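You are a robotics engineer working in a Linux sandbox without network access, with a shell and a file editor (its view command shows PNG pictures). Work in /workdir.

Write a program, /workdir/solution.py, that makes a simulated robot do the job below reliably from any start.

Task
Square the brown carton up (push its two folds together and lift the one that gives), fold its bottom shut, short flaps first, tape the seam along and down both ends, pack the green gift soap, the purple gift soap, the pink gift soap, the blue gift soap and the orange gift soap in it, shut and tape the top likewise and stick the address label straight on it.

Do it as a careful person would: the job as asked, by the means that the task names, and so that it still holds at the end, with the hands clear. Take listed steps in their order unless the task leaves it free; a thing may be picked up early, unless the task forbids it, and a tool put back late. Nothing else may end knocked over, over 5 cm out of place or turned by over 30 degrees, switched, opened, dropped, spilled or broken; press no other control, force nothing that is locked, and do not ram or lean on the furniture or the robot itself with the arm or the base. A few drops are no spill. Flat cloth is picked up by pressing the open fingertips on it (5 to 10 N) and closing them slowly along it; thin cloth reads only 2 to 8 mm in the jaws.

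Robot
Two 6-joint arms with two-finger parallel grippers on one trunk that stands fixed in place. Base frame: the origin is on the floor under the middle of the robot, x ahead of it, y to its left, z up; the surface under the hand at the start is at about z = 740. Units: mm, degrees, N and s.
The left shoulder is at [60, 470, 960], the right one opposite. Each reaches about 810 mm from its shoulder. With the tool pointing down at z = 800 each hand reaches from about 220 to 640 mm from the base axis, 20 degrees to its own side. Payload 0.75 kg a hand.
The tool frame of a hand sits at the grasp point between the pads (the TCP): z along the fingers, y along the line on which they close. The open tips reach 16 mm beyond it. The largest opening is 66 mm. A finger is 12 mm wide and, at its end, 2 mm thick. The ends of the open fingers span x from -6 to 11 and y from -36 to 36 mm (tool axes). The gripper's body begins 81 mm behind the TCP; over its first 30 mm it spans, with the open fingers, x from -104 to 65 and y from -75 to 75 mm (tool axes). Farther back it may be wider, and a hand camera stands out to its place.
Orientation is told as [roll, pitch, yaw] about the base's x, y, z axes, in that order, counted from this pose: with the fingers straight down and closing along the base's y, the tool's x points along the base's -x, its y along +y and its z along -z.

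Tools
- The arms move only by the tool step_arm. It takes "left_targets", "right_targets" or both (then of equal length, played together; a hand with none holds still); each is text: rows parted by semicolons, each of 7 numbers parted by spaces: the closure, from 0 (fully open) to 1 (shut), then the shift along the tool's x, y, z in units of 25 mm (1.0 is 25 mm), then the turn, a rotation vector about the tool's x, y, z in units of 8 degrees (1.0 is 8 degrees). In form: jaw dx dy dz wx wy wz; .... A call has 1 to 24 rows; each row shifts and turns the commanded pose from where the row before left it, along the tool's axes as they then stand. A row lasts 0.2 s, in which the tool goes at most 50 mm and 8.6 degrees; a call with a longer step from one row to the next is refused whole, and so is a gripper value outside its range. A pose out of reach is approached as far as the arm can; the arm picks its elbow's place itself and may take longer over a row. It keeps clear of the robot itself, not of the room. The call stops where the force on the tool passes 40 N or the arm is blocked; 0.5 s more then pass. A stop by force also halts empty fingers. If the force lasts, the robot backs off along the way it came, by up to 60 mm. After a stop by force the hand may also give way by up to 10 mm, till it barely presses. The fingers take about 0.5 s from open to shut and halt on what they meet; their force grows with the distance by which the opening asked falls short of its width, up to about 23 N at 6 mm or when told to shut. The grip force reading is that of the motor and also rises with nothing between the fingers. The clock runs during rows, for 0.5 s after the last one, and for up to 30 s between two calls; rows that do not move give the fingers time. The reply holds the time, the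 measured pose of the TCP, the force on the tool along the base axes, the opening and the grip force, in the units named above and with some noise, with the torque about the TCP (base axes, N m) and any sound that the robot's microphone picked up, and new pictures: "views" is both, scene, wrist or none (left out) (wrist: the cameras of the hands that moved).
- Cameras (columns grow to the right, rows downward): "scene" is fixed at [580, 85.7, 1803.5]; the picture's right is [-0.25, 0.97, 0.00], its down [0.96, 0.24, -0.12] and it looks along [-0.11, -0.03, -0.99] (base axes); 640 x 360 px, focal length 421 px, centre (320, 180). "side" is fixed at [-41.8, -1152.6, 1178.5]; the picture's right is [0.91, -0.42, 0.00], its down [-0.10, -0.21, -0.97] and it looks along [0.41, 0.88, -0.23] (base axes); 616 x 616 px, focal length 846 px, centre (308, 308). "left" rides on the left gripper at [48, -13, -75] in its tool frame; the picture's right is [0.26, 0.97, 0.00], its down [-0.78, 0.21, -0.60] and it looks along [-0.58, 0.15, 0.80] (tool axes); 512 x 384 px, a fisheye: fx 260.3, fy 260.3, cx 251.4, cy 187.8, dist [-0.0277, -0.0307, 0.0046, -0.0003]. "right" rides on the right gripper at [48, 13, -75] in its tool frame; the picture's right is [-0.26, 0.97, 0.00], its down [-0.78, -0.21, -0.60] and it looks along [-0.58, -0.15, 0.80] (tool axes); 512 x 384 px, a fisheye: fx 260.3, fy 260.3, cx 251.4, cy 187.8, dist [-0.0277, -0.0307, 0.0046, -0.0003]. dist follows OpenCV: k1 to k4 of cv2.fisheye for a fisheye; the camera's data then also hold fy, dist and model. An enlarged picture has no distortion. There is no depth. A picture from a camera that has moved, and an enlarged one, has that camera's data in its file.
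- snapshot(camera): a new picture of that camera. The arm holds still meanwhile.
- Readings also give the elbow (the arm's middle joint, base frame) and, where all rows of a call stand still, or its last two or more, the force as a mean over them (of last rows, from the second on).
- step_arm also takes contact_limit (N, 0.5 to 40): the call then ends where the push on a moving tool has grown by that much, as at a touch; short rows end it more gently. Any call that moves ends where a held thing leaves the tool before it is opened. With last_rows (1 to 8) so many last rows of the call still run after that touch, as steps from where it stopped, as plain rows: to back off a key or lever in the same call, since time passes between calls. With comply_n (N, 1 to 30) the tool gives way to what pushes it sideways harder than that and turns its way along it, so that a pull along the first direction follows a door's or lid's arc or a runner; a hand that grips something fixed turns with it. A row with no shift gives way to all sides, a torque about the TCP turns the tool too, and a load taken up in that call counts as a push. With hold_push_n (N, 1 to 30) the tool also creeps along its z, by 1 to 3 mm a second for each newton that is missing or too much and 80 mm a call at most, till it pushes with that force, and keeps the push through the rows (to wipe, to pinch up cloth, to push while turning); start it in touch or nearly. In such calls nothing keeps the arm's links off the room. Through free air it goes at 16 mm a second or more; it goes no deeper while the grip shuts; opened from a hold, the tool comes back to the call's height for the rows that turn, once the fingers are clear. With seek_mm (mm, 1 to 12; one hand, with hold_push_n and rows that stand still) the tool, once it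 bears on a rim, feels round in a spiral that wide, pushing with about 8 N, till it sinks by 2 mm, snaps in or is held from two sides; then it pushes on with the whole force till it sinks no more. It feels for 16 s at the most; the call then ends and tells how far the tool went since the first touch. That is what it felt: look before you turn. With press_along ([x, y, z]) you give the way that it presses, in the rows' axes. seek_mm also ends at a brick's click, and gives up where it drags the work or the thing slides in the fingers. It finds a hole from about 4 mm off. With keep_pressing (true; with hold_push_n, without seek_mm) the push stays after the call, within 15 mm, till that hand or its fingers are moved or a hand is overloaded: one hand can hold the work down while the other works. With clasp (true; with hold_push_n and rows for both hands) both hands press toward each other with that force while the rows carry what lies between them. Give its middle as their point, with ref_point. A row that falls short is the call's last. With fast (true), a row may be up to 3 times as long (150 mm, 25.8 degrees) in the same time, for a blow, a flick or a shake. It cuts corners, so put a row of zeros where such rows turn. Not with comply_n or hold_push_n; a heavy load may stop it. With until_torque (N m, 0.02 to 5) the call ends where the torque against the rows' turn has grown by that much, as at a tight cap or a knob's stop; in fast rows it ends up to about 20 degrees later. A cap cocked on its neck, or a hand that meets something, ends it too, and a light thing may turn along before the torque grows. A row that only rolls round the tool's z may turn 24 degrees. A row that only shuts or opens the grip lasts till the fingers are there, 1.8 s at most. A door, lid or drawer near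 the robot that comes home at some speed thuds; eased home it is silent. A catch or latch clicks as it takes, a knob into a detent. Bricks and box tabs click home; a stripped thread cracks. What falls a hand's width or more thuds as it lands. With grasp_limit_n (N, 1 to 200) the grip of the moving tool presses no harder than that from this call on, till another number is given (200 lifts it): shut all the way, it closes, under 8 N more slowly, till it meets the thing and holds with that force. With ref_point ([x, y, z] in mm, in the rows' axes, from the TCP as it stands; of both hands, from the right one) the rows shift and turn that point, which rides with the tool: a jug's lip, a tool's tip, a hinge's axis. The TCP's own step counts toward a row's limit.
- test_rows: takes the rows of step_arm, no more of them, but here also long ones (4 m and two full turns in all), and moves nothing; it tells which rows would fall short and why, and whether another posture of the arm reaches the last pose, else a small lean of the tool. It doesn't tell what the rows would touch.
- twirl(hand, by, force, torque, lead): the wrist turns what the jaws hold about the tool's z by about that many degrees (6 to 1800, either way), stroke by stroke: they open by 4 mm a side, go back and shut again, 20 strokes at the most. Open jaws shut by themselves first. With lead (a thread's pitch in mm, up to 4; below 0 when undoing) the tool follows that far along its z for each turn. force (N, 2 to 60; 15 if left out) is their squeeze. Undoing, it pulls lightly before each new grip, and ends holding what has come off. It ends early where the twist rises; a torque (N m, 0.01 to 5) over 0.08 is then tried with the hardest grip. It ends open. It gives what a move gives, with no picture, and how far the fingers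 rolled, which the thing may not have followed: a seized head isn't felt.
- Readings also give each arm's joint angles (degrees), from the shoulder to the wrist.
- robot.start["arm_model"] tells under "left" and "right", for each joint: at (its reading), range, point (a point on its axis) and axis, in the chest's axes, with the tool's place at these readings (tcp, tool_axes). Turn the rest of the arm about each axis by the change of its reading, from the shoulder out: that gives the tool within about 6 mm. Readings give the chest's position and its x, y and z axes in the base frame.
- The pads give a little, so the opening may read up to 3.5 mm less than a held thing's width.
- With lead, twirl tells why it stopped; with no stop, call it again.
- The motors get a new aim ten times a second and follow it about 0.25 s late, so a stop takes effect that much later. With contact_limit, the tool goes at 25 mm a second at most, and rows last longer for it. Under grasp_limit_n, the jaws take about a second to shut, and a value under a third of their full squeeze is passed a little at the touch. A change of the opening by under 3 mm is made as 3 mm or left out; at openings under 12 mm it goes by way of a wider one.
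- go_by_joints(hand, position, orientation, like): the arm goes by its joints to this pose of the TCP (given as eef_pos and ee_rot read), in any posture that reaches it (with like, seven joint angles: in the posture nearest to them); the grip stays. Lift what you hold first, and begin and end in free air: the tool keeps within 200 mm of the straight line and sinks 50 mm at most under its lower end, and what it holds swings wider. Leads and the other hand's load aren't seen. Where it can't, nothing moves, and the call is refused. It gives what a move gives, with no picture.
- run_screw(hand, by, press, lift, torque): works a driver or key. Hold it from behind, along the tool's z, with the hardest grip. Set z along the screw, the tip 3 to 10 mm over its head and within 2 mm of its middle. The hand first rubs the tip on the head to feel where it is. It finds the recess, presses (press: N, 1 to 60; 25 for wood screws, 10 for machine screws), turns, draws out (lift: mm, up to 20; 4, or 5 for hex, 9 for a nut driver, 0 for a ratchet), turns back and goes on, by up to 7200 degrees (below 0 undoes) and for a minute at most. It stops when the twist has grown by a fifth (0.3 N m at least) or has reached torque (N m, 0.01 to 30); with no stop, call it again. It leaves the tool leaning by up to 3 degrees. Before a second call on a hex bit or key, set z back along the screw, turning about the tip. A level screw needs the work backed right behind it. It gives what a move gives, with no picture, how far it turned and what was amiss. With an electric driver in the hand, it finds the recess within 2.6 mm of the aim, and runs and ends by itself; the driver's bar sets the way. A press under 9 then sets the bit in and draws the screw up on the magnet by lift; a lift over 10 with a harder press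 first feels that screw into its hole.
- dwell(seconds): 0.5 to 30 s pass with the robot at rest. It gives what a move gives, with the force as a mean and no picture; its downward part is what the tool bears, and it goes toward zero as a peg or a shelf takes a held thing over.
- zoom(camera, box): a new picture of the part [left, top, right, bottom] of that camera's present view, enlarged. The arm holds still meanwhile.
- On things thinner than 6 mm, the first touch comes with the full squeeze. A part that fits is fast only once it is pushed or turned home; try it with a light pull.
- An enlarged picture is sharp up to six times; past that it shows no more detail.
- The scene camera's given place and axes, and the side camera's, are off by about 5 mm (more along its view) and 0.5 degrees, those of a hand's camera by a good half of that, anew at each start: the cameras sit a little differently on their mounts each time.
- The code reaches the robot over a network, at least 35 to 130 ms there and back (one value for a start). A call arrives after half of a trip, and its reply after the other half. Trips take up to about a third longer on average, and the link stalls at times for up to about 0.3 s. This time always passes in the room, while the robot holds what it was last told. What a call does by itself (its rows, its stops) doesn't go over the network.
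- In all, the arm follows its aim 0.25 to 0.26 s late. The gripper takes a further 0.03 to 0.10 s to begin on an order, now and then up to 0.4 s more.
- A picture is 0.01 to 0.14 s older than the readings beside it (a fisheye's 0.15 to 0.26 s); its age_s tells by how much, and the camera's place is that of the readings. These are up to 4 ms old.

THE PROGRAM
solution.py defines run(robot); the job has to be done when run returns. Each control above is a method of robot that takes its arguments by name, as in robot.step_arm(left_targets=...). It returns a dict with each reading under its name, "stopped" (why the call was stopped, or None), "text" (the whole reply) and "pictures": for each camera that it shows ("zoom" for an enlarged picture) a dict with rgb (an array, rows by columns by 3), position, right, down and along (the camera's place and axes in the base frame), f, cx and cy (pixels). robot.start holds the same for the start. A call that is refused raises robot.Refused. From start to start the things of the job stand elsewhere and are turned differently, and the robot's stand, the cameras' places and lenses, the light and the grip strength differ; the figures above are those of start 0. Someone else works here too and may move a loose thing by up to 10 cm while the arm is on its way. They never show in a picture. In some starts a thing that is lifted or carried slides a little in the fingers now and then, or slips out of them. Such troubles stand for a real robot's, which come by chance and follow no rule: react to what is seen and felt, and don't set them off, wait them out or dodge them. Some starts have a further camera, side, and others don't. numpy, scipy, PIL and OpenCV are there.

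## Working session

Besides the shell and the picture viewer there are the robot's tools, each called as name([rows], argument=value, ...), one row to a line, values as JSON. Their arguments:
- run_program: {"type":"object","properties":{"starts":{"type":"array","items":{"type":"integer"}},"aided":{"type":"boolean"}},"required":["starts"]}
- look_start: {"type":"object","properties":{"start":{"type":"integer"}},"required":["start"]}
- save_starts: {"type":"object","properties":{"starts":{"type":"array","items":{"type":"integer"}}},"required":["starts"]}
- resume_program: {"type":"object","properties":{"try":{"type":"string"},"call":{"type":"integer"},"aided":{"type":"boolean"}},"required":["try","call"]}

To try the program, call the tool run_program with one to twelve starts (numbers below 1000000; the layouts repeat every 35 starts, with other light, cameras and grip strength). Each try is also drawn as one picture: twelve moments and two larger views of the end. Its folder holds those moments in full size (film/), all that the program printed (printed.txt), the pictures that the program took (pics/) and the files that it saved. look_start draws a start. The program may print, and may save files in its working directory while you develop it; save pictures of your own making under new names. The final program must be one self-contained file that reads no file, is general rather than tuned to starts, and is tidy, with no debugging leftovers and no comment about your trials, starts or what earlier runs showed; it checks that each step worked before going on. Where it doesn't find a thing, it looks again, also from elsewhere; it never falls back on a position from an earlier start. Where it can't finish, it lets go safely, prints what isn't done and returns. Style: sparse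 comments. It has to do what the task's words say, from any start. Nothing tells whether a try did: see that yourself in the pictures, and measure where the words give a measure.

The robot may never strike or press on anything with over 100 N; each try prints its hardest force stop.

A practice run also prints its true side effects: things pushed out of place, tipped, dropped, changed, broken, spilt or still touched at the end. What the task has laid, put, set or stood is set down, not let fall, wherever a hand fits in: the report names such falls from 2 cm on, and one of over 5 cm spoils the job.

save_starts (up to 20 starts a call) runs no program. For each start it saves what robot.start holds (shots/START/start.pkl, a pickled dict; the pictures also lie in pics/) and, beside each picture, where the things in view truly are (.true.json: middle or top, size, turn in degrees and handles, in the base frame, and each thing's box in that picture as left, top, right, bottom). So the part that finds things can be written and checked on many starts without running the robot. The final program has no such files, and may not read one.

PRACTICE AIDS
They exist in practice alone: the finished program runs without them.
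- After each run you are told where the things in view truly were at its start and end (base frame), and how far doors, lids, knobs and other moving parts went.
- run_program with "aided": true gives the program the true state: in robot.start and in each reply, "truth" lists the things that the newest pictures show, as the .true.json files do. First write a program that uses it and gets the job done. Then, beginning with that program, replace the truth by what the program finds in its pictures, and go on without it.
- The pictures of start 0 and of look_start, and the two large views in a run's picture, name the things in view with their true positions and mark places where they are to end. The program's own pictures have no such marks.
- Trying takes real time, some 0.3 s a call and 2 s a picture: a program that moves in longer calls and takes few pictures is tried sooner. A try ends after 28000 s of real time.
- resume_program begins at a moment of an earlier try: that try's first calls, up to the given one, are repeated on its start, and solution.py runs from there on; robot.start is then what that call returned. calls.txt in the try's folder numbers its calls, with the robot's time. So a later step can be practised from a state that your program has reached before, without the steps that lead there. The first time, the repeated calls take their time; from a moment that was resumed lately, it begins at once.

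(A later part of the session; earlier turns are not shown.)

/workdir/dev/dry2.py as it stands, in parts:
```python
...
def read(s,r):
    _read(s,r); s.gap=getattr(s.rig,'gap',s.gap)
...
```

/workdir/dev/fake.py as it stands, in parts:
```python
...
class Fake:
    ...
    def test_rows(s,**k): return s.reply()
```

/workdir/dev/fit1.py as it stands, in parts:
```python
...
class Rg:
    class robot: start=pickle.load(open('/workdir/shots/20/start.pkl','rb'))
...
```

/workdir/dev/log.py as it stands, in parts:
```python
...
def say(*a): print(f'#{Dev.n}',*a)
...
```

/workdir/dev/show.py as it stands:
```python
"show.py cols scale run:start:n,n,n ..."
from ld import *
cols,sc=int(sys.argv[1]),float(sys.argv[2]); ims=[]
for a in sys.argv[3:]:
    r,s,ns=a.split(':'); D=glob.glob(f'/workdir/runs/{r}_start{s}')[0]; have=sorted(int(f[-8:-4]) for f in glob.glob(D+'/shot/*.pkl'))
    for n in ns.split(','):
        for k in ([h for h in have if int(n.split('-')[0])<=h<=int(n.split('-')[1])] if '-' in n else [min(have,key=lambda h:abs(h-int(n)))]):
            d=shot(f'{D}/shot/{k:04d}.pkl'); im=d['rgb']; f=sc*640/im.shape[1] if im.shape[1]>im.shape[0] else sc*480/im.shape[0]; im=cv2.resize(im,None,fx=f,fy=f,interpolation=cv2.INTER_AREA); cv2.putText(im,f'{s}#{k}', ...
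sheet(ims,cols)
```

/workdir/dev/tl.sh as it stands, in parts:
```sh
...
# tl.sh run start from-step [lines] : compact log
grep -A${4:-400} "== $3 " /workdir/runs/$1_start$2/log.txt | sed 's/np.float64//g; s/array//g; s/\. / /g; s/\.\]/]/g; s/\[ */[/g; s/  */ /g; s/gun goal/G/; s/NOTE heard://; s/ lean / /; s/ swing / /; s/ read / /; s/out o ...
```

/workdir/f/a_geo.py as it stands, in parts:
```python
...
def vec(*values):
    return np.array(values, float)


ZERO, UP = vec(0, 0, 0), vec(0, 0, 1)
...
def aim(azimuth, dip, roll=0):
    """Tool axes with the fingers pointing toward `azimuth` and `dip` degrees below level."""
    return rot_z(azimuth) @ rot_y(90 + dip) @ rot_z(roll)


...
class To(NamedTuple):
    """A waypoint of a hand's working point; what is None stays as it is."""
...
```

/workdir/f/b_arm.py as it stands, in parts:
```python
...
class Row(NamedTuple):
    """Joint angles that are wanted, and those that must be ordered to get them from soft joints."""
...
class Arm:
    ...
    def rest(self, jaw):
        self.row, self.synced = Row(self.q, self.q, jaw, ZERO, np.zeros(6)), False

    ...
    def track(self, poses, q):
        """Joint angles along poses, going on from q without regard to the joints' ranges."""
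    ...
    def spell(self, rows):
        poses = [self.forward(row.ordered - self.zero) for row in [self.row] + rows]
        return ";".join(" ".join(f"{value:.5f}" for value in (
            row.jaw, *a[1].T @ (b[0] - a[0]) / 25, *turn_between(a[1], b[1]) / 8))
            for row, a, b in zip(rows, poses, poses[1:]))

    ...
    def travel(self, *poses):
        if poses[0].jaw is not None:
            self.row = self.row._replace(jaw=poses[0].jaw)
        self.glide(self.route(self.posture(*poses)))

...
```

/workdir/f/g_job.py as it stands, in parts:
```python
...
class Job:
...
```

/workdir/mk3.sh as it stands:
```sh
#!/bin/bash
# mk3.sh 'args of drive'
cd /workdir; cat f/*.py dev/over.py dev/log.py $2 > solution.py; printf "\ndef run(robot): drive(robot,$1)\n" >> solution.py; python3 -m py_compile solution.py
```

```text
truly, at the start (base frame, mm): brown carton middle [412.0, 133.0, 742.0], turned -71.0 degrees; green gift soap middle [567.0, 324.0, 764.0], turned 6.0 degrees; brown carton inside top [375.0, 121.0, 818.0], turned -71.0 degrees; purple gift soap middle [677.0, 331.0, 764.0], turned -1.0 degrees; pink gift soap middle [562.0, 409.0, 764.0], turned 1.0 degrees; blue gift soap middle [672.0, 416.0, 764.0], turned 8.0 degrees; orange gift soap middle [612.0, 497.0, 764.0], turned 5.0 degrees; address label middle [385.0, -371.0, 824.0], turned -90.0 degrees; brown carton back bottom flap middle [381.0, -36.0, 751.0], turned to 0.0 degrees (shut 90.0, open 0.0); brown carton right bottom flap middle [397.0, -67.0, 744.0], turned to -0.0 degrees (shut 90.0, open 0.0); brown carton back wall middle [461.0, -8.0, 751.0], turned to 178.0 degrees (shut 90.0, open 0.0); brown carton front bottom flap middle [333.0, 106.0, 742.0], turned to 0.0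 degrees (shut 90.0, open 0.0); brown carton right wall middle [472.0, -42.0, 744.0], turned to 2.0 degrees (shut 90.0, open 0.0); brown carton left bottom flap middle [325.0, 141.0, 748.0], turned to 0.0 degrees (shut 90.0, open 0.0); brown carton left wall middle [401.0, 167.0, 748.0], turned to 2.0 degrees (shut 90.0, open 0.0); brown carton back top flap middle [540.0, 19.0, 751.0], turned to 0.0 degrees (shut 90.0, open 0.0)
truly, at the end (base frame, mm): brown carton middle [352.0, -106.0, 787.0], turned 143.0 degrees; green gift soap middle [434.0, -98.0, 762.0], turned -123.0 degrees; brown carton inside top [398.0, -45.0, 748.0], turned 143.0 degrees; purple gift soap middle [333.0, -16.0, 762.0], turned -123.0 degrees; pink gift soap middle [383.0, -58.0, 758.0], turned -127.0 degrees; blue gift soap middle [421.0, -94.0, 792.0], turned -133.0 degrees; orange gift soap middle [341.0, -22.0, 792.0], turned -124.0 degrees; address label middle [371.0, -65.0, 835.0], turned -132.0 degrees
truly, parts that move: brown carton back bottom flap turns from 90 (shut) to 0 (open) degrees: 0 at the start, -3.7 to 90.3 on the way, 90 at the end; brown carton right bottom flap turns from 90 (shut) to 0 (open) degrees: -0 at the start, -0.2 to 147 on the way, 89.7 at the end; brown carton back wall turns from 90 (shut) to 0 (open) degrees: 178 at the start, 45.7 to 178 on the way, 92.3 at the end; brown carton front bottom flap turns from 90 (shut) to 0 (open) degrees: 0 at the start, -2.4 to 90.3 on the way, 90 at the end; brown carton right wall turns from 90 (shut) to 0 (open) degrees: 2 at the start, 2 to 134.3 on the way, 87.7 at the end; brown carton left bottom flap turns from 90 (shut) to 0 (open) degrees: 0 at the start, 0 to 152.3 on the way, 89.7 at the end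; brown carton left wall turns from 90 (shut) to 0 (open) degrees: 2 at the start, 2 to 134.3 on the way, 87.7 at the end; brown carton back top flap turns from 90 (shut) to 0 (open) degrees: 0 at the start, -58.3 to 90.3 on the way, 90.2 at the end

start 103: the program ran to its end; ended at 1352 s after 783 calls; force stops 0; side effects: none; picture: runs/124_start103/film.png
truly, at the start (base frame, mm): brown carton middle [475.0, 168.0, 742.0], turned -76.0 degrees; green gift soap middle [423.0, 378.0, 764.0], turned -2.0 degrees; brown carton inside top [436.0, 159.0, 818.0], turned -76.0 degrees; purple gift soap middle [532.0, 369.0, 764.0], turned -9.0 degrees; pink gift soap middle [429.0, 462.0, 764.0], turned -7.0 degrees; blue gift soap middle [539.0, 454.0, 764.0], turned 0.0 degrees; orange gift soap middle [491.0, 543.0, 764.0], turned -3.0 degrees; address label middle [416.0, -311.0, 824.0], turned -90.0 degrees; label feeder middle [442.0, -311.0, 786.0], turned -90.0 degrees; soap board middle [484.0, 458.0, 744.0], turned -5.0 degrees; tape board middle [496.0, -246.0, 744.0], turned -90.0 degrees; brown carton left bottom flap middle [389.0, 183.0, 748.0], turned to 0.0 degrees (shut 90.0, open 0.0); brown carton left wall middle [466.0, 202.0, 748.0], turned to 2.0 degrees (shut 90.0, open 0.0); red tape gun middle [504.0, -185.0, 778.0], turned 0.0 degrees; brown carton left top flap middle [544.0, 222.0, 748.0], turned to 0.0 degrees (shut 90.0, open 0.0); brown carton front bottom flap middle [393.0, 148.0, 742.0], turned to 0.0 degrees (shut 90.0, open 0.0)
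truly, at the end (base frame, mm): brown carton middle [366.0, -45.0, 787.0], turned 141.0 degrees; green gift soap middle [440.0, -45.0, 762.0], turned -137.0 degrees; brown carton inside top [414.0, 15.0, 748.0], turned 141.0 degrees; purple gift soap middle [343.0, 38.0, 762.0], turned -130.0 degrees; pink gift soap middle [393.0, -2.0, 758.0], turned -131.0 degrees; blue gift soap middle [437.0, -36.0, 792.0], turned -136.0 degrees; orange gift soap middle [351.0, 32.0, 792.0], turned -131.0 degrees; address label middle [389.0, -4.0, 835.0], turned -127.0 degrees
truly, parts that move: brown carton left bottom flap turns from 90 (shut) to 0 (open) degrees: 0 at the start, 0 to 151.1 on the way, 89.7 at the end; brown carton left wall turns from 90 (shut) to 0 (open) degrees: 2 at the start, 2 to 135 on the way, 87.5 at the end; brown carton left top flap turns from 90 (shut) to 0 (open) degrees: 0 at the start, 0 to 105.6 on the way, 89.9 at the end; brown carton front bottom flap turns from 90 (shut) to 0 (open) degrees: 0 at the start, -5.6 to 90.3 on the way, 90 at the end; brown carton front top flap turns from 90 (shut) to 0 (open) degrees: 0 at the start, -54.8 to 90.3 on the way, 90.2 at the end; brown carton back top flap turns from 90 (shut) to 0 (open) degrees: 0 at the start, -56.8 to 90.3 on the way, 90.2 at the end; brown carton back bottom flap turns from 90 (shut) to 0 (open) degrees: 0 at the start, -3.4 to 90.4 on the way, 90 at the end; brown carton back wall turns from 90 (shut) to 0 (open) degrees: 178 at the start, 45 to 178 on the way, 92.5 at the end

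start 54: the program ran to its end; ended at 1454 s after 857 calls; force stops 1, the hardest at 40 N; side effects: none; picture: runs/124_start54/film.png
truly, at the start (base frame, mm): brown carton middle [474.0, 137.0, 742.0], turned -92.0 degrees; green gift soap middle [418.0, 473.0, 764.0], turned -92.0 degrees; brown carton inside top [434.0, 138.0, 818.0], turned -92.0 degrees; purple gift soap middle [408.0, 363.0, 764.0], turned -99.0 degrees; pink gift soap middle [502.0, 466.0, 764.0], turned -97.0 degrees; blue gift soap middle [493.0, 356.0, 764.0], turned -90.0 degrees; orange gift soap middle [582.0, 403.0, 764.0], turned -93.0 degrees; address label middle [430.0, -325.0, 824.0], turned -91.0 degrees; label feeder middle [456.0, -325.0, 786.0], turned -91.0 degrees; soap board middle [498.0, 411.0, 744.0], turned -95.0 degrees; brown carton left bottom flap middle [395.0, 175.0, 748.0], turned to 0.0 degrees (shut 90.0, open 0.0); tape board middle [511.0, -259.0, 744.0], turned -91.0 degrees; brown carton left wall middle [475.0, 172.0, 748.0], turned to 2.0 degrees (shut 90.0, open 0.0); brown carton front bottom flap middle [390.0, 140.0, 742.0], turned to 0.0 degrees (shut 90.0, open 0.0); red tape gun middle [520.0, -199.0, 778.0], turned -1.0 degrees; brown carton left top flap middle [555.0, 169.0, 748.0], turned to 0.0 degrees (shut 90.0, open 0.0)
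truly, at the end (base frame, mm): brown carton middle [375.0, -58.0, 787.0], turned 146.0 degrees; green gift soap middle [464.0, -49.0, 762.0], turned -126.0 degrees; brown carton inside top [418.0, 5.0, 748.0], turned 146.0 degrees; purple gift soap middle [348.0, 29.0, 762.0], turned -121.0 degrees; pink gift soap middle [404.0, -9.0, 758.0], turned -123.0 degrees; blue gift soap middle [450.0, -37.0, 792.0], turned -123.0 degrees; orange gift soap middle [359.0, 20.0, 792.0], turned -122.0 degrees; address label middle [397.0, -19.0, 835.0], turned -124.0 degrees
truly, parts that move: brown carton left bottom flap turns from 90 (shut) to 0 (open) degrees: 0 at the start, 0 to 155.9 on the way, 89.7 at the end; brown carton left wall turns from 90 (shut) to 0 (open) degrees: 2 at the start, 2 to 135 on the way, 87.6 at the end; brown carton front bottom flap turns from 90 (shut) to 0 (open) degrees: 0 at the start, -6.3 to 90.4 on the way, 90 at the end; brown carton left top flap turns from 90 (shut) to 0 (open) degrees: 0 at the start, 0 to 105.6 on the way, 90 at the end; brown carton front top flap turns from 90 (shut) to 0 (open) degrees: 0 at the start, -52.6 to 90.3 on the way, 90.3 at the end; brown carton back wall turns from 90 (shut) to 0 (open) degrees: 178 at the start, 45 to 178 on the way, 92.4 at the end; brown carton back bottom flap turns from 90 (shut) to 0 (open) degrees: 0 at the start, -1.6 to 90.3 on the way, 90 at the end; brown carton right wall turns from 90 (shut) to 0 (open) degrees: 2 at the start, 2 to 135 on the way, 87.6 at the end

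start 63: the program ran to its end; ended at 615 s after 368 calls; force stops 0; side effects: none; picture: runs/124_start63/film.png
truly, at the start (base frame, mm): brown carton middle [466.0, -42.0, 742.0], turned -102.0 degrees; green gift soap middle [588.0, 173.0, 764.0], turned 80.0 degrees; brown carton inside top [427.0, -34.0, 818.0], turned -102.0 degrees; purple gift soap middle [613.0, 280.0, 764.0], turned 73.0 degrees; pink gift soap middle [505.0, 193.0, 764.0], turned 75.0 degrees; blue gift soap middle [531.0, 300.0, 764.0], turned 82.0 degrees; orange gift soap middle [435.0, 266.0, 764.0], turned 79.0 degrees; address label middle [438.0, -535.0, 824.0], turned -87.0 degrees; brown carton front bottom flap middle [384.0, -24.0, 742.0], turned to 0.0 degrees (shut 90.0, open 0.0); brown carton left bottom flap middle [396.0, 9.0, 748.0], turned to 0.0 degrees (shut 90.0, open 0.0); brown carton back bottom flap middle [352.0, -171.0, 751.0], turned to 0.0 degrees (shut 90.0, open 0.0); brown carton left wall middle [474.0, -8.0, 748.0], turned to 2.0 degrees (shut 90.0, open 0.0); brown carton back wall middle [434.0, -189.0, 751.0], turned to 178.0 degrees (shut 90.0, open 0.0); brown carton right bottom flap middle [348.0, -206.0, 744.0], turned to -0.0 degrees (shut 90.0, open 0.0); brown carton left top flap middle [552.0, -25.0, 748.0], turned to 0.0 degrees (shut 90.0, open 0.0); brown carton front top flap middle [548.0, -60.0, 742.0], turned to 0.0 degrees (shut 90.0, open 0.0)
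truly, at the end (base frame, mm): brown carton middle [355.0, -155.0, 861.0], turned -46.0 degrees; green gift soap middle [588.0, 173.0, 764.0], turned 80.0 degrees; brown carton inside top [410.0, -101.0, 901.0], turned -46.0 degrees; purple gift soap middle [613.0, 280.0, 764.0], turned 73.0 degrees; pink gift soap middle [505.0, 193.0, 764.0], turned 75.0 degrees; blue gift soap middle [531.0, 300.0, 764.0], turned 82.0 degrees; orange gift soap middle [435.0, 266.0, 764.0], turned 79.0 degrees; address label middle [438.0, -535.0, 824.0], turned -87.0 degrees; label feeder middle [464.0, -533.0, 786.0], turned -87.0 degrees
truly, parts that move: brown carton front bottom flap turns from 90 (shut) to 0 (open) degrees: 0 at the start, -4.7 to 90.3 on the way, 90.3 at the end; brown carton left bottom flap turns from 90 (shut) to 0 (open) degrees: 0 at the start, 0 to 145 on the way, 90.2 at the end; brown carton back bottom flap turns from 90 (shut) to 0 (open) degrees: 0 at the start, -2.3 to 90.4 on the way, 90.3 at the end; brown carton left wall turns from 90 (shut) to 0 (open) degrees: 2 at the start, 2 to 135 on the way, 87.8 at the end; brown carton back wall turns from 90 (shut) to 0 (open) degrees: 178 at the start, 45 to 178 on the way, 92.2 at the end; brown carton right bottom flap turns from 90 (shut) to 0 (open) degrees: -0 at the start, -0 to 152.6 on the way, 91.1 at the end; brown carton left top flap turns from 90 (shut) to 0 (open) degrees: 0 at the start, 0 to 0 on the way, 0 at the end; brown carton front top flap turns from 90 (shut) to 0 (open) degrees: 0 at the start, 0 to 7 on the way, 0.2 at the end

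start 51: the program ran to its end; ended at 1343 s after 766 calls; force stops 0; side effects: none; picture: runs/124_start51/film.png
truly, at the start (base frame, mm): brown carton middle [411.0, 90.0, 742.0], turned -88.0 degrees; green gift soap middle [324.0, 437.0, 764.0], turned -91.0 degrees; brown carton inside top [371.0, 89.0, 818.0], turned -88.0 degrees; purple gift soap middle [316.0, 327.0, 764.0], turned -98.0 degrees; pink gift soap middle [409.0, 430.0, 764.0], turned -96.0 degrees; blue gift soap middle [401.0, 320.0, 764.0], turned -89.0 degrees; orange gift soap middle [490.0, 369.0, 764.0], turned -92.0 degrees; address label middle [327.0, -373.0, 824.0], turned -90.0 degrees; brown carton front bottom flap middle [327.0, 87.0, 742.0], turned to 0.0 degrees (shut 90.0, open 0.0); brown carton left bottom flap middle [330.0, 123.0, 748.0], turned to 0.0 degrees (shut 90.0, open 0.0); brown carton back bottom flap middle [332.0, -62.0, 751.0], turned to 0.0 degrees (shut 90.0, open 0.0); brown carton left wall middle [410.0, 125.0, 748.0], turned to 2.0 degrees (shut 90.0, open 0.0); brown carton back wall middle [416.0, -60.0, 751.0], turned to 178.0 degrees (shut 90.0, open 0.0); soap board middle [405.0, 375.0, 744.0], turned -94.0 degrees; brown carton left top flap middle [490.0, 128.0, 748.0], turned to 0.0 degrees (shut 90.0, open 0.0); brown carton front top flap middle [495.0, 93.0, 742.0], turned to 0.0 degrees (shut 90.0, open 0.0)
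truly, at the end (base frame, mm): brown carton middle [331.0, -103.0, 787.0], turned 144.0 degrees; green gift soap middle [411.0, -98.0, 762.0], turned -126.0 degrees; brown carton inside top [376.0, -41.0, 748.0], turned 144.0 degrees; purple gift soap middle [310.0, -20.0, 762.0], turned -127.0 degrees; pink gift soap middle [361.0, -59.0, 758.0], turned -125.0 degrees; blue gift soap middle [404.0, -88.0, 792.0], turned -123.0 degrees; orange gift soap middle [316.0, -27.0, 792.0], turned -122.0 degrees; address label middle [354.0, -66.0, 835.0], turned -125.0 degrees
truly, parts that move: brown carton front bottom flap turns from 90 (shut) to 0 (open) degrees: 0 at the start, -5.3 to 90.4 on the way, 90 at the end; brown carton left bottom flap turns from 90 (shut) to 0 (open) degrees: 0 at the start, 0 to 153.3 on the way, 89.7 at the end; brown carton back bottom flap turns from 90 (shut) to 0 (open) degrees: 0 at the start, -1.6 to 90.4 on the way, 90 at the end; brown carton left wall turns from 90 (shut) to 0 (open) degrees: 2 at the start, 2 to 135 on the way, 87.6 at the end; brown carton back wall turns from 90 (shut) to 0 (open) degrees: 178 at the start, 45 to 178 on the way, 92.4 at the end; brown carton left top flap turns from 90 (shut) to 0 (open) degrees: 0 at the start, 0 to 105.8 on the way, 89.9 at the end; brown carton front top flap turns from 90 (shut) to 0 (open) degrees: 0 at the start, -52.8 to 90.3 on the way, 90.2 at the end; brown carton back top flap turns from 90 (shut) to 0 (open) degrees: 0 at the start, -56.7 to 90.3 on the way, 90.2 at the end

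start 69: the program ran to its end; ended at 586 s after 326 calls; force stops 0; side effects: none; picture: runs/124_start69/film.png
truly, at the start (base frame, mm): brown carton middle [422.0, 12.0, 743.0], turned -82.0 degrees; green gift soap middle [340.0, 246.0, 764.0], turned 12.0 degrees; brown carton inside top [383.0, 7.0, 820.0], turned -82.0 degrees; purple gift soap middle [449.0, 264.0, 764.0], turned 5.0 degrees; pink gift soap middle [327.0, 330.0, 764.0], turned 7.0 degrees; blue gift soap middle [435.0, 348.0, 764.0], turned 14.0 degrees; orange gift soap middle [367.0, 423.0, 764.0], turned 11.0 degrees; address label middle [365.0, -435.0, 824.0], turned -91.0 degrees; brown carton left bottom flap middle [338.0, 36.0, 749.0], turned to 0.0 degrees (shut 90.0, open 0.0); brown carton front bottom flap middle [339.0, 0.0, 743.0], turned to -0.0 degrees (shut 90.0, open 0.0); brown carton left wall middle [417.0, 47.0, 749.0], turned to 2.0 degrees (shut 90.0, open 0.0); brown carton back bottom flap middle [361.0, -148.0, 754.0], turned to 0.0 degrees (shut 90.0, open 0.0); soap board middle [381.0, 339.0, 744.0], turned 9.0 degrees; brown carton back wall middle [444.0, -136.0, 754.0], turned to 178.0 degrees (shut 90.0, open 0.0); brown carton left top flap middle [496.0, 58.0, 749.0], turned to 0.1 degrees (shut 90.0, open 0.0); brown carton front top flap middle [505.0, 24.0, 743.0], turned to 0.1 degrees (shut 90.0, open 0.0)
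truly, at the end (base frame, mm): brown carton middle [447.0, 95.0, 742.0], turned -77.0 degrees; green gift soap middle [340.0, 246.0, 764.0], turned 12.0 degrees; brown carton inside top [408.0, 86.0, 818.0], turned -77.0 degrees; purple gift soap middle [449.0, 264.0, 764.0], turned 5.0 degrees; pink gift soap middle [327.0, 330.0, 764.0], turned 7.0 degrees; blue gift soap middle [435.0, 348.0, 764.0], turned 14.0 degrees; orange gift soap middle [367.0, 423.0, 764.0], turned 11.0 degrees; address label middle [365.0, -434.0, 824.0], turned -91.0 degrees; brown carton front bottom flap middle [365.0, 76.0, 742.0], turned to 0.8 degrees (shut 90.0, open 0.0); brown carton left bottom flap middle [361.0, 112.0, 759.0], turned to -0.1 degrees (shut 90.0, open 0.0); brown carton back bottom flap middle [399.0, -68.0, 772.0], turned to -1.0 degrees (shut 90.0, open 0.0); brown carton right bottom flap middle [411.0, -102.0, 755.0], turned to 0.9 degrees (shut 90.0, open 0.0); brown carton left wall middle [438.0, 131.0, 759.0], turned to 10.0 degrees (shut 90.0, open 0.0); brown carton back wall middle [481.0, -49.0, 772.0], turned to 170.0 degrees (shut 90.0, open 0.0); brown carton right wall middle [489.0, -84.0, 755.0], turned to 10.0 degrees (shut 90.0, open 0.0); brown carton left top flap middle [516.0, 149.0, 759.0], turned to -0.0 degrees (shut 90.0, open 0.0)
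truly, parts that move: brown carton left bottom flap turns from 90 (shut) to 0 (open) degrees: 0 at the start, -1.3 to 0.4 on the way, -0.1 at the end; brown carton front bottom flap turns from 90 (shut) to 0 (open) degrees: -0 at the start, -0.7 to 1.5 on the way, 0.8 at the end; brown carton left wall turns from 90 (shut) to 0 (open) degrees: 2 at the start, 2 to 44.1 on the way, 10 at the end; brown carton back bottom flap turns from 90 (shut) to 0 (open) degrees: 0 at the start, -1.3 to 0 on the way, -1 at the end; brown carton back wall turns from 90 (shut) to 0 (open) degrees: 178 at the start, 135.9 to 178 on the way, 170 at the end; brown carton left top flap turns from 90 (shut) to 0 (open) degrees: 0.1 at the start, 0 to 0.1 on the way, -0 at the end; brown carton front top flap turns from 90 (shut) to 0 (open) degrees: 0.1 at the start, -0.2 to 1 on the way, 1 at the end; brown carton back top flap turns from 90 (shut) to 0 (open) degrees: 0 at the start, -2.2 to 0 on the way, -0.9 at the end

start 35: the program ran to its end; ended at 1431 s after 793 calls; force stops 2, the hardest at 40 N; side effects: none; picture: runs/124_start35/film.png
truly, at the start (base frame, mm): brown carton middle [495.0, 65.0, 742.0], turned -90.0 degrees; green gift soap middle [445.0, 365.0, 764.0], turned -87.0 degrees; brown carton inside top [455.0, 65.0, 818.0], turned -90.0 degrees; purple gift soap middle [445.0, 255.0, 764.0], turned -94.0 degrees; pink gift soap middle [530.0, 365.0, 764.0], turned -92.0 degrees; blue gift soap middle [530.0, 255.0, 764.0], turned -85.0 degrees; orange gift soap middle [615.0, 310.0, 764.0], turned -88.0 degrees; address label middle [435.0, -421.0, 824.0], turned -90.0 degrees; brown carton back bottom flap middle [411.0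, -85.0, 751.0], turned to 0.0 degrees (shut 90.0, open 0.0); brown carton front bottom flap middle [411.0, 65.0, 742.0], turned to 0.0 degrees (shut 90.0, open 0.0); brown carton right bottom flap middle [415.0, -120.0, 744.0], turned to -0.0 degrees (shut 90.0, open 0.0); brown carton left bottom flap middle [415.0, 100.0, 748.0], turned to 0.0 degrees (shut 90.0, open 0.0); brown carton back wall middle [495.0, -85.0, 751.0], turned to 178.0 degrees (shut 90.0, open 0.0); brown carton left wall middle [495.0, 100.0, 748.0], turned to 2.0 degrees (shut 90.0, open 0.0); soap board middle [530.0, 310.0, 744.0], turned -90.0 degrees; brown carton back top flap middle [579.0, -85.0, 751.0], turned to 0.0 degrees (shut 90.0, open 0.0)
truly, at the end (base frame, mm): brown carton middle [431.0, -117.0, 787.0], turned 106.0 degrees; green gift soap middle [500.0, -160.0, 762.0], turned -163.0 degrees; brown carton inside top [505.0, -96.0, 748.0], turned 106.0 degrees; purple gift soap middle [460.0, -32.0, 762.0], turned -160.0 degrees; pink gift soap middle [483.0, -97.0, 758.0], turned -163.0 degrees; blue gift soap middle [499.0, -151.0, 792.0], turned -165.0 degrees; orange gift soap middle [470.0, -43.0, 792.0], turned -163.0 degrees; address label middle [435.0, -421.0, 824.0], turned -90.0 degrees; brown carton right top flap middle [473.0, 14.0, 867.0], turned to 1.4 degrees (shut 90.0, open 0.0); brown carton left top flap middle [535.0, -199.0, 867.0], turned to 1.5 degrees (shut 90.0, open 0.0); brown carton front top flap middle [414.0, -122.0, 867.0], turned to -27.7 degrees (shut 90.0, open 0.0); brown carton back top flap middle [575.0, -69.0, 871.0], turned to 3.5 degrees (shut 90.0, open 0.0); brown carton right wall middle [473.0, 15.0, 787.0], turned to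 87.5 degrees (shut 90.0, open 0.0); brown carton left wall middle [536.0, -200.0, 787.0], turned to 87.5 degrees (shut 90.0, open 0.0); brown carton back wall middle [577.0, -68.0, 787.0], turned to 92.5 degrees (shut 90.0, open 0.0); red tape gun middle [516.0, -285.0, 778.0], turned -4.0 degrees
truly, parts that move: brown carton back bottom flap turns from 90 (shut) to 0 (open) degrees: 0 at the start, -1.6 to 90.3 on the way, 90 at the end; brown carton front bottom flap turns from 90 (shut) to 0 (open) degrees: 0 at the start, -5.7 to 90.3 on the way, 90 at the end; brown carton right bottom flap turns from 90 (shut) to 0 (open) degrees: -0 at the start, -0.1 to 148.4 on the way, 89.7 at the end; brown carton left bottom flap turns from 90 (shut) to 0 (open) degrees: 0 at the start, 0 to 150.8 on the way, 89.7 at the end; brown carton back wall turns from 90 (shut) to 0 (open) degrees: 178 at the start, 45 to 178 on the way, 92.5 at the end; brown carton left wall turns from 90 (shut) to 0 (open) degrees: 2 at the start, 2 to 135 on the way, 87.5 at the end; brown carton back top flap turns from 90 (shut) to 0 (open) degrees: 0 at the start, -56.8 to 16.2 on the way, 3.5 at the end; brown carton front top flap turns from 90 (shut) to 0 (open) degrees: 0 at the start, -53.6 to 3 on the way, -27.7 at the end

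start 60: the program ran to its end; ended at 1304 s after 723 calls; force stops 0; side effects: none; picture: runs/124_start60/film.png
truly, at the start (base frame, mm): brown carton middle [398.0, 137.0, 742.0], turned -85.0 degrees; green gift soap middle [392.0, 437.0, 764.0], turned -88.0 degrees; brown carton inside top [359.0, 134.0, 818.0], turned -85.0 degrees; purple gift soap middle [390.0, 327.0, 764.0], turned -95.0 degrees; pink gift soap middle [477.0, 436.0, 764.0], turned -93.0 degrees; blue gift soap middle [475.0, 326.0, 764.0], turned -86.0 degrees; orange gift soap middle [561.0, 379.0, 764.0], turned -89.0 degrees; address label middle [331.0, -388.0, 824.0], turned -90.0 degrees; brown carton back bottom flap middle [327.0, -19.0, 751.0], turned to 0.0 degrees (shut 90.0, open 0.0); brown carton back wall middle [411.0, -12.0, 751.0], turned to 178.0 degrees (shut 90.0, open 0.0); brown carton right bottom flap middle [334.0, -54.0, 744.0], turned to -0.0 degrees (shut 90.0, open 0.0); brown carton right wall middle [414.0, -48.0, 744.0], turned to 2.0 degrees (shut 90.0, open 0.0); brown carton back top flap middle [494.0, -5.0, 751.0], turned to 0.0 degrees (shut 90.0, open 0.0); brown carton front bottom flap middle [315.0, 130.0, 742.0], turned to 0.0 degrees (shut 90.0, open 0.0); brown carton left bottom flap middle [316.0, 165.0, 748.0], turned to 0.0 degrees (shut 90.0, open 0.0); soap board middle [476.0, 381.0, 744.0], turned -91.0 degrees
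truly, at the end (base frame, mm): brown carton middle [333.0, -117.0, 787.0], turned 145.0 degrees; green gift soap middle [410.0, -111.0, 762.0], turned -128.0 degrees; brown carton inside top [377.0, -54.0, 748.0], turned 145.0 degrees; purple gift soap middle [305.0, -39.0, 762.0], turned -125.0 degrees; pink gift soap middle [358.0, -76.0, 758.0], turned -126.0 degrees; blue gift soap middle [407.0, -106.0, 792.0], turned -128.0 degrees; orange gift soap middle [312.0, -49.0, 792.0], turned -121.0 degrees; address label middle [360.0, -79.0, 835.0], turned -124.0 degrees
truly, parts that move: brown carton back bottom flap turns from 90 (shut) to 0 (open) degrees: 0 at the start, -1.8 to 90.5 on the way, 90 at the end; brown carton back wall turns from 90 (shut) to 0 (open) degrees: 178 at the start, 45 to 178 on the way, 90.9 at the end; brown carton right bottom flap turns from 90 (shut) to 0 (open) degrees: -0 at the start, -0 to 144.7 on the way, 89.7 at the end; brown carton right wall turns from 90 (shut) to 0 (open) degrees: 2 at the start, 2 to 135 on the way, 89.1 at the end; brown carton back top flap turns from 90 (shut) to 0 (open) degrees: 0 at the start, -60 to 90.3 on the way, 90.2 at the end; brown carton front bottom flap turns from 90 (shut) to 0 (open) degrees: 0 at the start, -2.6 to 90.4 on the way, 90 at the end; brown carton left bottom flap turns from 90 (shut) to 0 (open) degrees: 0 at the start, 0 to 155.3 on the way, 89.7 at the end; brown carton left wall turns from 90 (shut) to 0 (open) degrees: 2 at the start, 2 to 135 on the way, 89.1 at the end

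start 44: the program ran to its end; ended at 1458 s after 884 calls; force stops 0; side effects: none; picture: runs/124_start44/film.png
truly, at the start (base frame, mm): brown carton middle [451.0, 45.0, 742.0], turned -80.0 degrees; green gift soap middle [569.0, 422.0, 764.0], turned -177.0 degrees; brown carton inside top [412.0, 38.0, 818.0], turned -80.0 degrees; purple gift soap middle [459.0, 421.0, 764.0], turned 176.0 degrees; pink gift soap middle [569.0, 337.0, 764.0], turned 178.0 degrees; blue gift soap middle [459.0, 336.0, 764.0], turned -175.0 degrees; orange gift soap middle [514.0, 252.0, 764.0], turned -178.0 degrees; address label middle [423.0, -426.0, 824.0], turned -90.0 degrees; brown carton back bottom flap middle [394.0, -117.0, 751.0], turned to 0.0 degrees (shut 90.0, open 0.0); brown carton front bottom flap middle [369.0, 31.0, 742.0], turned to 0.0 degrees (shut 90.0, open 0.0); brown carton left bottom flap middle [366.0, 66.0, 748.0], turned to 0.0 degrees (shut 90.0, open 0.0); brown carton back wall middle [477.0, -103.0, 751.0], turned to 178.0 degrees (shut 90.0, open 0.0); brown carton left wall middle [445.0, 80.0, 748.0], turned to 2.0 degrees (shut 90.0, open 0.0); soap board middle [514.0, 337.0, 744.0], turned -180.0 degrees; brown carton back top flap middle [560.0, -88.0, 751.0], turned to 0.0 degrees (shut 90.0, open 0.0); brown carton front top flap middle [534.0, 60.0, 742.0], turned to 0.0 degrees (shut 90.0, open 0.0)
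truly, at the end (base frame, mm): brown carton middle [371.0, -145.0, 787.0], turned 130.0 degrees; green gift soap middle [456.0, -163.0, 762.0], turned 42.0 degrees; brown carton inside top [430.0, -95.0, 748.0], turned 130.0 degrees; purple gift soap middle [371.0, -60.0, 762.0], turned 38.0 degrees; pink gift soap middle [411.0, -111.0, 758.0], turned 39.0 degrees; blue gift soap middle [450.0, -150.0, 792.0], turned 35.0 degrees; orange gift soap middle [379.0, -66.0, 792.0], turned 34.0 degrees; address label middle [399.0, -111.0, 835.0], turned -142.0 degrees
truly, parts that move: brown carton back bottom flap turns from 90 (shut) to 0 (open) degrees: 0 at the start, -1.8 to 90.3 on the way, 90 at the end; brown carton front bottom flap turns from 90 (shut) to 0 (open) degrees: 0 at the start, -0.9 to 90.3 on the way, 90 at the end; brown carton left bottom flap turns from 90 (shut) to 0 (open) degrees: 0 at the start, 0 to 148.5 on the way, 89.7 at the end; brown carton back wall turns from 90 (shut) to 0 (open) degrees: 178 at the start, 46.8 to 178 on the way, 91.8 at the end; brown carton left wall turns from 90 (shut) to 0 (open) degrees: 2 at the start, 2 to 133.2 on the way, 88.2 at the end; brown carton back top flap turns from 90 (shut) to 0 (open) degrees: 0 at the start, -57.2 to 90.3 on the way, 90.2 at the end; brown carton front top flap turns from 90 (shut) to 0 (open) degrees: 0 at the start, -52.4 to 90.3 on the way, 90.1 at the end; brown carton left top flap turns from 90 (shut) to 0 (open) degrees: 0 at the start, 0 to 103.8 on the way, 89.9 at the end
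```

```bash
cd /workdir; mkdir -p bak/124 && cp f/*.py bak/124/; for d in runs/124_start*; do echo "--- ${d##*_}"; grep -E "TROUBLE|FAILED|DONE|taped|ends" $d/log.txt | sed 's/np.float64//g; s/array//g; s/\. / /g; s/\.\]/]/g; s/\[ */[/g; s/  */ /g; s/(the readings.*now the me//' | cut -c1-170 | awk '{k=$2 $3 $4 $5 $6; if(c[k]++<2)print}'; done
```

```text
--- start103
#324 ends {1, -1}
#341 taped 1.00
#713 ends {1, -1}
#730 taped 1.00
#783 DONE t1349 real1730
--- start35
#374 TROUBLE the tape does not stick to the flaps ['tape:1413', 'run_tape:1947', 'run_tape:1468'] l[227 742 1195] gap66.0 r[457 -301 921] gap36.0
#479 ends {1, -1}
#495 taped 1.00
#716 TROUBLE stopped in row 2 (right hand): the arm was blocked (hand on something outside); the commanded pose is now the measured one ['fold_top:1676', 'hold_short_flap
#740 TROUBLE stopped in row 2 (left hand): the force on the tool passed its limit at 40 N a ['fold_top:1676', 'hold_short_flaps:1704', 'follow:1892', 'follow:529'] l[335 
#791 FAILED Trouble('stopped in row 2 (right hand): the arm was blocked (hand on something outside); the commanded pose is now the measured one') ['attempt:1154', 'told:1
--- start44
#362 ends {1, -1}
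#378 taped 1.00
#530 TROUBLE the blue soap is not under the hand ['<lambda>:1144', 'pack:1603', 'take_soap:1630'] l[470 332 838] gap65.7 r[297 -659 1167] gap36.5
#816 ends {1, -1}
#833 taped 1.00
#884 DONE t1455 real1892
--- start50
#309 ends {1, -1}
#326 taped 1.00
#635 TROUBLE stopped in row 12 (right hand): the held thing left the tool; the commanded pose is now the measured one ['tape:1411', 'g:1899', 'take_gun:1451', 'move:1871'
#669 TROUBLE something is in the right hand's way ['tape:1411', 'g:1899', 'take_gun:1445', 'lower:415'] l[303 -53 843] gap65.5 r[391 -377 778] gap39.8
#843 TROUBLE the tape does not stick to the flaps ['tape:1413', 'run_tape:1947', 'run_tape:1468'] l[199 759 1223] gap65.8 r[368 -358 920] gap35.9
#947 ends {1, -1}
#964 taped 1.00
#1020 DONE t1810 real2402
--- start51
#313 ends {1, -1}
#328 taped 1.00
#698 ends {1, -1}
#713 taped 1.00
#766 DONE t1341 real1705
--- start54
#303 ends {1, -1}
#320 taped 1.00
#683 TROUBLE stopped in row 6 (left hand): the force on the tool passed its limit at 40 N a ['tape:1413', 'run_tape:1947', 'run_tape:1472', 'move:1871'] l[326 610 1189] g
#784 ends {1, -1}
#801 taped 1.00
#857 DONE t1451 real1899
--- start60
#298 ends {1, -1}
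#315 taped 1.00
#656 ends {1, -1}
#672 taped 1.00
#723 DONE t1302 real1635
--- start63
#317 ends {1, -1}
#322 TROUBLE the right wrist cannot turn that way ['tape:1415', 'g:1899', 'put_gun:1492', 'carry:1092'] l[326 603 1182] gap0.0 r[428 -135 1181] gap22.6
#353 TROUBLE the tape gun was not found ['tape:1409', 'find_gun:1213', 'find:636'] l[325 603 1182] gap0.0 r[225 -669 1117] gap65.5
#363 TROUBLE the tape gun was not found ['tape:1409', 'find_gun:1213', 'find:636'] l[325 603 1182] gap0.0 r[226 -670 1117] gap65.5
#366 FAILED Trouble('the tape gun was not found') ['attempt:1154', 'told:1923', 'tape:1409', 'find_gun:1213', 'find:636']
--- start66
#303 ends {1, -1}
#320 taped 1.00
#684 ends {1, -1}
#700 taped 1.00
#753 DONE t1304 real1638
--- start69
#137 TROUBLE stopped in row 6 (right hand): the arm was blocked; the commanded pose is now the measured one ['square:1243', 'lift_fold_:1956', 'lift_fold:1317', 'move:187
#194 TROUBLE stopped in row 5 (right hand): the arm was blocked (hand on something outside); the commanded pose is now the measured one ['square:1243', 'lift_fold_:1956',
#258 TROUBLE stopped in row 6 (right hand): the arm was blocked (hand on something outside); the commanded pose is now the measured one ['square:1243', 'lift_fold_:1956',
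#324 FAILED Trouble('stopped in row 6 (right hand): the arm was blocked; the commanded pose is now the measured one') ['attempt:1154', 'told:1923', 'square:1243', 'lift_f
--- start97
#297 ends {1, -1}
#314 taped 1.00
#463 TROUBLE something is in the left hand's way ['<lambda>:1144', 'pack:1603', 'take_soap:1633', 'lower:415'] l[384 180 791] gap65.8 r[304 -658 1177] gap36.3
#480 TROUBLE something is in the left hand's way ['<lambda>:1144', 'pack:1603', 'take_soap:1633', 'lower:415'] l[385 180 791] gap65.8 r[303 -658 1176] gap52.3
#562 TROUBLE stopped in row 2 (right hand): the arm was blocked (hand on something outside); the commanded pose is now the measured one ['fold_top:1676', 'hold_short_flap
#586 TROUBLE stopped in row 2 (right hand): the arm was blocked (hand on something outside); the commanded pose is now the measured one ['fold_top:1676', 'hold_short_flap
#611 TROUBLE stopped in row 3 (right hand): the arm was blocked (hand on something outside); the commanded pose is now the measured one ['fold_top:1676', 'hold_short_flap
#635 TROUBLE stopped in row 3 (left hand): the force on the tool passed its limit at 40 N a ['fold_top:1676', 'hold_short_flaps:1704', 'follow:1892', 'follow:529'] l[313 
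#640 FAILED Trouble('stopped in row 3 (left hand): the force on the tool passed its limit at 40 N asured one') ['attempt:1154', 'told:1923', 'fold_top:1676', 'hold_short_
--- start99
#142 TROUBLE stopped in row 5 (right hand): the arm was blocked (hand on something outside); the commanded pose is now the measured one ['square:1243', 'lift_fold_:1956',
#207 TROUBLE stopped in row 5 (right hand): the arm was blocked (hand on something outside); the commanded pose is now the measured one ['square:1243', 'lift_fold_:1956',
#337 FAILED Trouble('stopped in row 5 (right hand): the arm was blocked; the commanded pose is now the measured one') ['attempt:1154', 'told:1923', 'square:1243', 'lift_f
```

```bash
cd /workdir && for s in 69 99; do head -22 runs/124_start$s/log.txt | sed 's/np.float64//g; s/array//g; s/\. / /g; s/\.\]/]/g; s/\[ */[/g; s/  */ /g' | cut -c1-200 | grep -v label; done; grep -h zero runs/124_start*/log.txt | sed 's/.*bounds//; s/np.float64//g; s/array//g'; cd dev; python3 show.py 2 1 124:69:138,139 124:99:143,144
```

```text
#0 == 0 find the things t0 real0
#50 look lying [420 15 9 2 0 0 0 0] moved [0 -34 9] w? b[? 0 -0 ?] t[? 0 ? ?]
#52 zero [0.4 -0.2 -0.3 -1.8 2.3 -1.4] [1.8 -0.1 -0 -3.6 -0.8 -1.5] bounds 208 -236 215 Thing(middle=([566 , -58.7, 740 ]), angle=(9.0)) n 9
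#52 == 1 square the carton t92 real87
#63 FORCE r 28 [-5 -4 27] [33 29 110 4 29 1] ['<module>', 'square', 'slide']
#69 look lying [426 53 9 2 0 0 0 0] moved [4 -2 0] true-est [1.4 -3.4 -1.1] w? b[? 0 0 -1] t[? 0 ? -1]
#82 felt left 21.4/5 21.5/5 20.9/4 20.1/5 17.4/6 17.2/8 17.1/7 16.8/11
#88 end pin lz748
#89 look lying [431 52 9 2 0 0 0 0] moved [5 -1 0] true-est [1.5 -3.2 -1.1] w? b[? 0 -0 -1] t[? 0 0 -1]
#101 felt right 16.9/3 14.5/4 13.4/4 12.9/4 10.8/4 9.5/4 7.9/9 7.7/10
#110 felt right 17.1/4 15.2/4 13.6/4 12.7/5 11.2/4 11.1/7 10.7/12
#127 felt right 15.7/3 14.7/3 12.4/4 11.4/5 9.0/4 8.1/4 5.7/5 4.8/5 4.5/5 3.1/5 2.3/4 2.2/8 2.0/11
#136 FORCE r 29 [-9 -26 -9] [34 19 102 36 49 13] ['square', 'lift_fold_', 'lift_fold']
#137 NOTE stops so far: 1
#137 STOP stopped in row 6 (right hand): the arm was blocked; the commanded pose is now th
#137 FORCE r 9 [8 4 -3] [34 21 98 34 50 17] ['square', 'lift_fold_', 'lift_fold']
#137 lift dip53 12/8.3 13/8.3/-2,-1 13/8.3/-2,-1 13/8.3/-3,-1 20/12.2/14,7 26/16.7/35,13
#137 TROUBLE stopped in row 6 (right hand): the arm was blocked; the commanded pose is now the measured one ['square:1243', 'lift_fold_:1956', 'lift_fold:1317', 'move:1871'] l[327 21 760] gap0.0 r[403
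#139 w43 b[4 0 -0 -1] t[-0 ? -0 -1]
#140 NOTE stops so far: 1
#141 NOTE stops so far: 1
#0 == 0 find the things t0 real0
#44 look lying [425 -8 0 2 0 0 0 0] moved [5 -21 0] w? b[? ? ? ?] t[? ? ? ?]
#46 zero [-1.1 -0.4 0 1.4 1.3 0.6] [0.1 -0.1 0.1 1 -1.5 2.3] bounds 210 -279 185 Thing(middle=([574 , -83.1, 740 ]), angle=(8.0)) n 9
#46 == 1 square the carton t77 real75
#64 look lying [434 22 8 2 0 0 0 0] moved [3 1 0] true-est [-2.7 -5.4 -1.1] w? b[0 0 0 0] t[? 0 ? ?]
#78 felt left 21.7/5 20.5/5 19.1/6 17.9/5 14.6/4 13.6/5 13.3/7 13.3/7 13.0/8 13.0/11
#84 end pin lz745
#85 look lying [438 20 8 2 0 0 0 0] moved [3 -3 0] true-est [-2.1 -5.3 -1.1] w? b[0 0 -0 0] t[? 0 0 ?]
#98 FORCE r 29 [-8 2 27] [23 26 119 51 40 -28] ['lift_fold', 'feel', 'feel']
#99 FORCE r 29 [-10 2 27] [23 26 119 51 40 -29] ['lift_fold', 'feel', 'feel']
#104 FORCE r 29 [-13 1 26] [23 28 119 53 39 -30] ['lift_fold', 'feel', 'feel']
#105 FORCE r 32 [-15 -1 28] [23 28 119 53 39 -30] ['lift_fold', 'feel', 'feel']
#106 FORCE r 37 [-17 -1 33] [23 28 119 53 39 -30] ['lift_fold', 'feel', 'feel']
#106 felt right 18.9/17 18.8/19 18.8/22 17.3/22 17.1/25 16.9/27 14.6/27 13.3/18 8.2/17 7.7/19 7.7/21 7.7/26 7.7/28 7.6/33
#118 FORCE r 27 [-15 -0 23] [22 27 119 50 40 -30] ['lift_fold', 'feel', 'feel']
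#118 felt right 15.5/11 15.3/14 14.9/15 13.7/15 13.0/16 12.2/16 11.5/20 11.5/23
#134 felt right 16.2/4 14.4/5 12.5/6 11.9/5 9.8/5 7.7/6 6.7/5 6.0/4 5.0/5 2.8/4 1.5/8 1.4/11
#141 FORCE r 27 [-6 -25 -8] [31 16 106 33 50 5] ['square', 'lift_fold_', 'lift_fold']
#142 NOTE stops so far: 1
#142 STOP stopped in row 5 (right hand): the arm was blocked (hand on something outside); 
#142 FORCE r 7 [6 4 -1] [31 17 103 31 50 7] ['square', 'lift_fold_', 'lift_fold']
 304 -110 340 Thing(middle=([644. ,  98.7, 740. ]), angle=(5.0)) n 9
 304 -220 215 Thing(middle=([686. ,  -6.8, 740. ]), angle=(0.0)) n 10
 320 -228 222 Thing(middle=([684. , -29.9, 740. ]), angle=(4.0)) n 10
 212 -279 193 Thing(middle=([592. , -58.5, 740. ]), angle=(0.0)) n 10
 210 -176 283 Thing(middle=([578. ,  16.7, 740. ]), angle=(2.0)) n 10
 316 -124 319 Thing(middle=([694. ,  65.3, 740. ]), angle=(0.0)) n 10
 206 -184 288 Thing(middle=([576. ,  66.3, 740. ]), angle=(0.0)) n 10
 304 -333 127 Thing(middle=([ 684. , -116.1,  740. ]), angle=(0.0)) n 10
 256 -167 298 Thing(middle=([642. ,  67.1, 740. ]), angle=(0.0)) n 10
 208 -236 215 Thing(middle=([566. , -58.7, 740. ]), angle=(9.0)) n 9
 210 -329 143 Thing(middle=([ 572. , -133.7,  740. ]), angle=(0.0)) n 10
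 210 -279 185 Thing(middle=([574. , -83.1, 740. ]), angle=(8.0)) n 9
```

View /workdir/v/a.png

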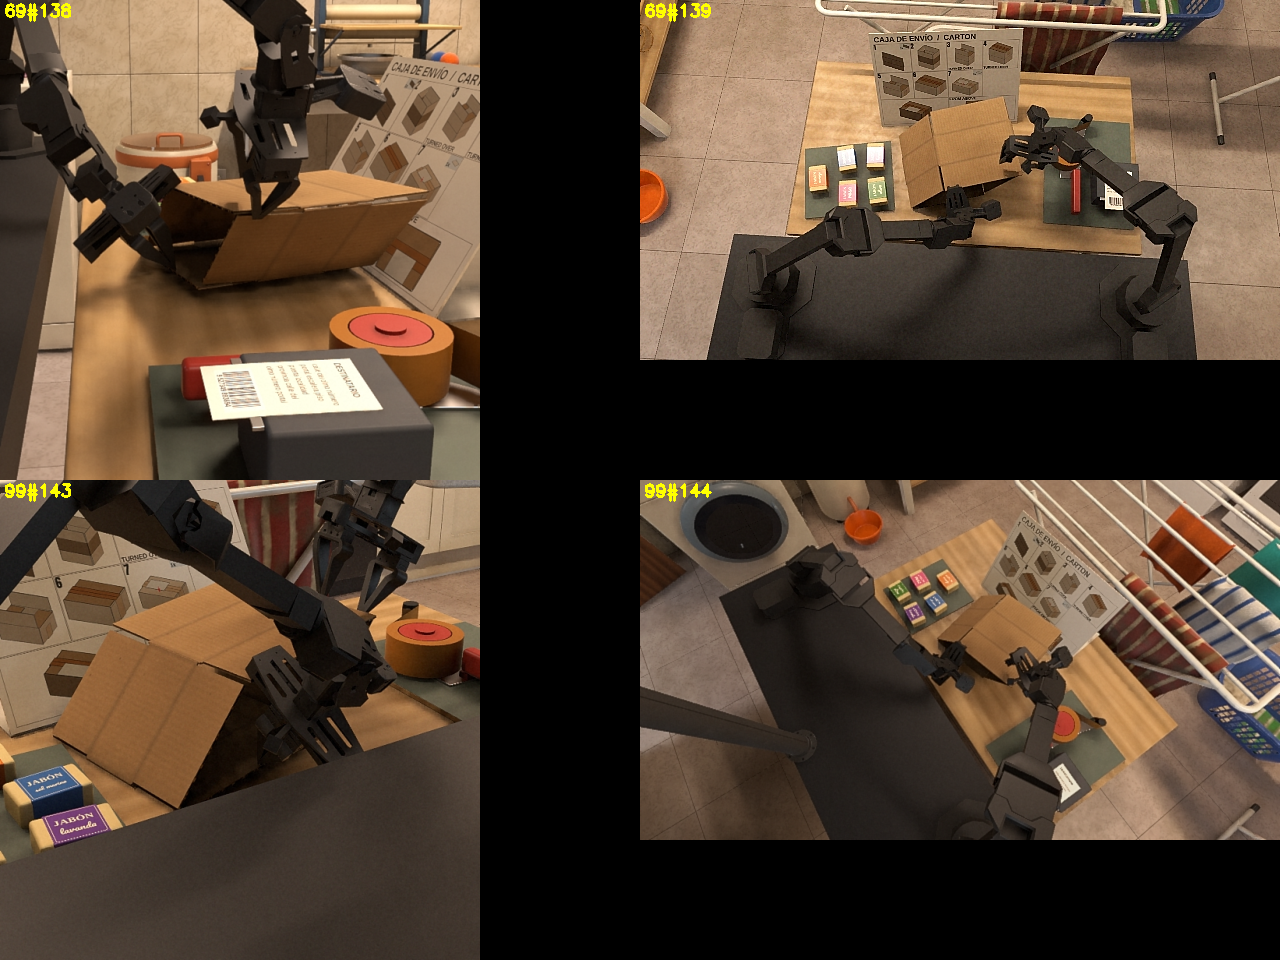

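```bash
cd /workdir && cat dev/t_deck.py | head -30; cat > dev/x7.py <<'E'
def square(self):
    arm=self.left; arm.zero=np.zeros(6); arm.read(self.rig.robot.start); arm.rest(1)
    arm.travel(To(vec(380,10,900),aim(9,47,90),1))
    import re
    for az,roll,z in ((9,90,742),(0,90,742),(9,90,736),(9,75,742),(9,105,742),(-10,90,742),(25,90,742)):
        out=[]
        for dip in (41,43,45,47,49,52):
            xs=np.arange(350,283,-3)
            poses=[To(vec(x,10,z),aim(az,dip,roll),1) for x in xs]
            rows=[Row(q,q,1,ZERO,ZERO) for q in arm.track(poses,arm.row.wanted)]
            t=self.rig.robot.test_rows(left_targets=arm.spell(rows))['text']
            if not out and az==9 and roll==90 and z==742: say(t[:700])
            m=re.search(r'rows? (\d+)',t); out.append(f'{dip}:{xs[int(m.group(1))-1]+3 if m else None}')
        say(az,roll,z,*out)
Job.square=square
TRIES=1
E
./mk3.sh "resume=('124',1),last=1" dev/x7.py
```

```text
from ld import *
from fake import Fake
G=code(*sorted(f for f in os.listdir('/workdir/f') if f.endswith('.py'))); globals().update(G)
r=Rig(Fake(29,G)); a=r.left
for az,dip in ((0,47),(-15,47),(-30,47),(-15,42),(-15,55),(-30,55),(-15,63)):
    print(az,dip,min(x for x in range(270,360) if a.clears_deck(To(vec(x,0,745),aim(az,dip,90)))))
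a=r.right; a.tip=ZERO
for az in (60,75,90):
    try: print(az,min(x for x in range(215,360) if a.clears_deck(To(vec(x,-490,826),frame(aim(az,14)[:,2],UP)))))
    except Trouble as t: print(az,t)
```

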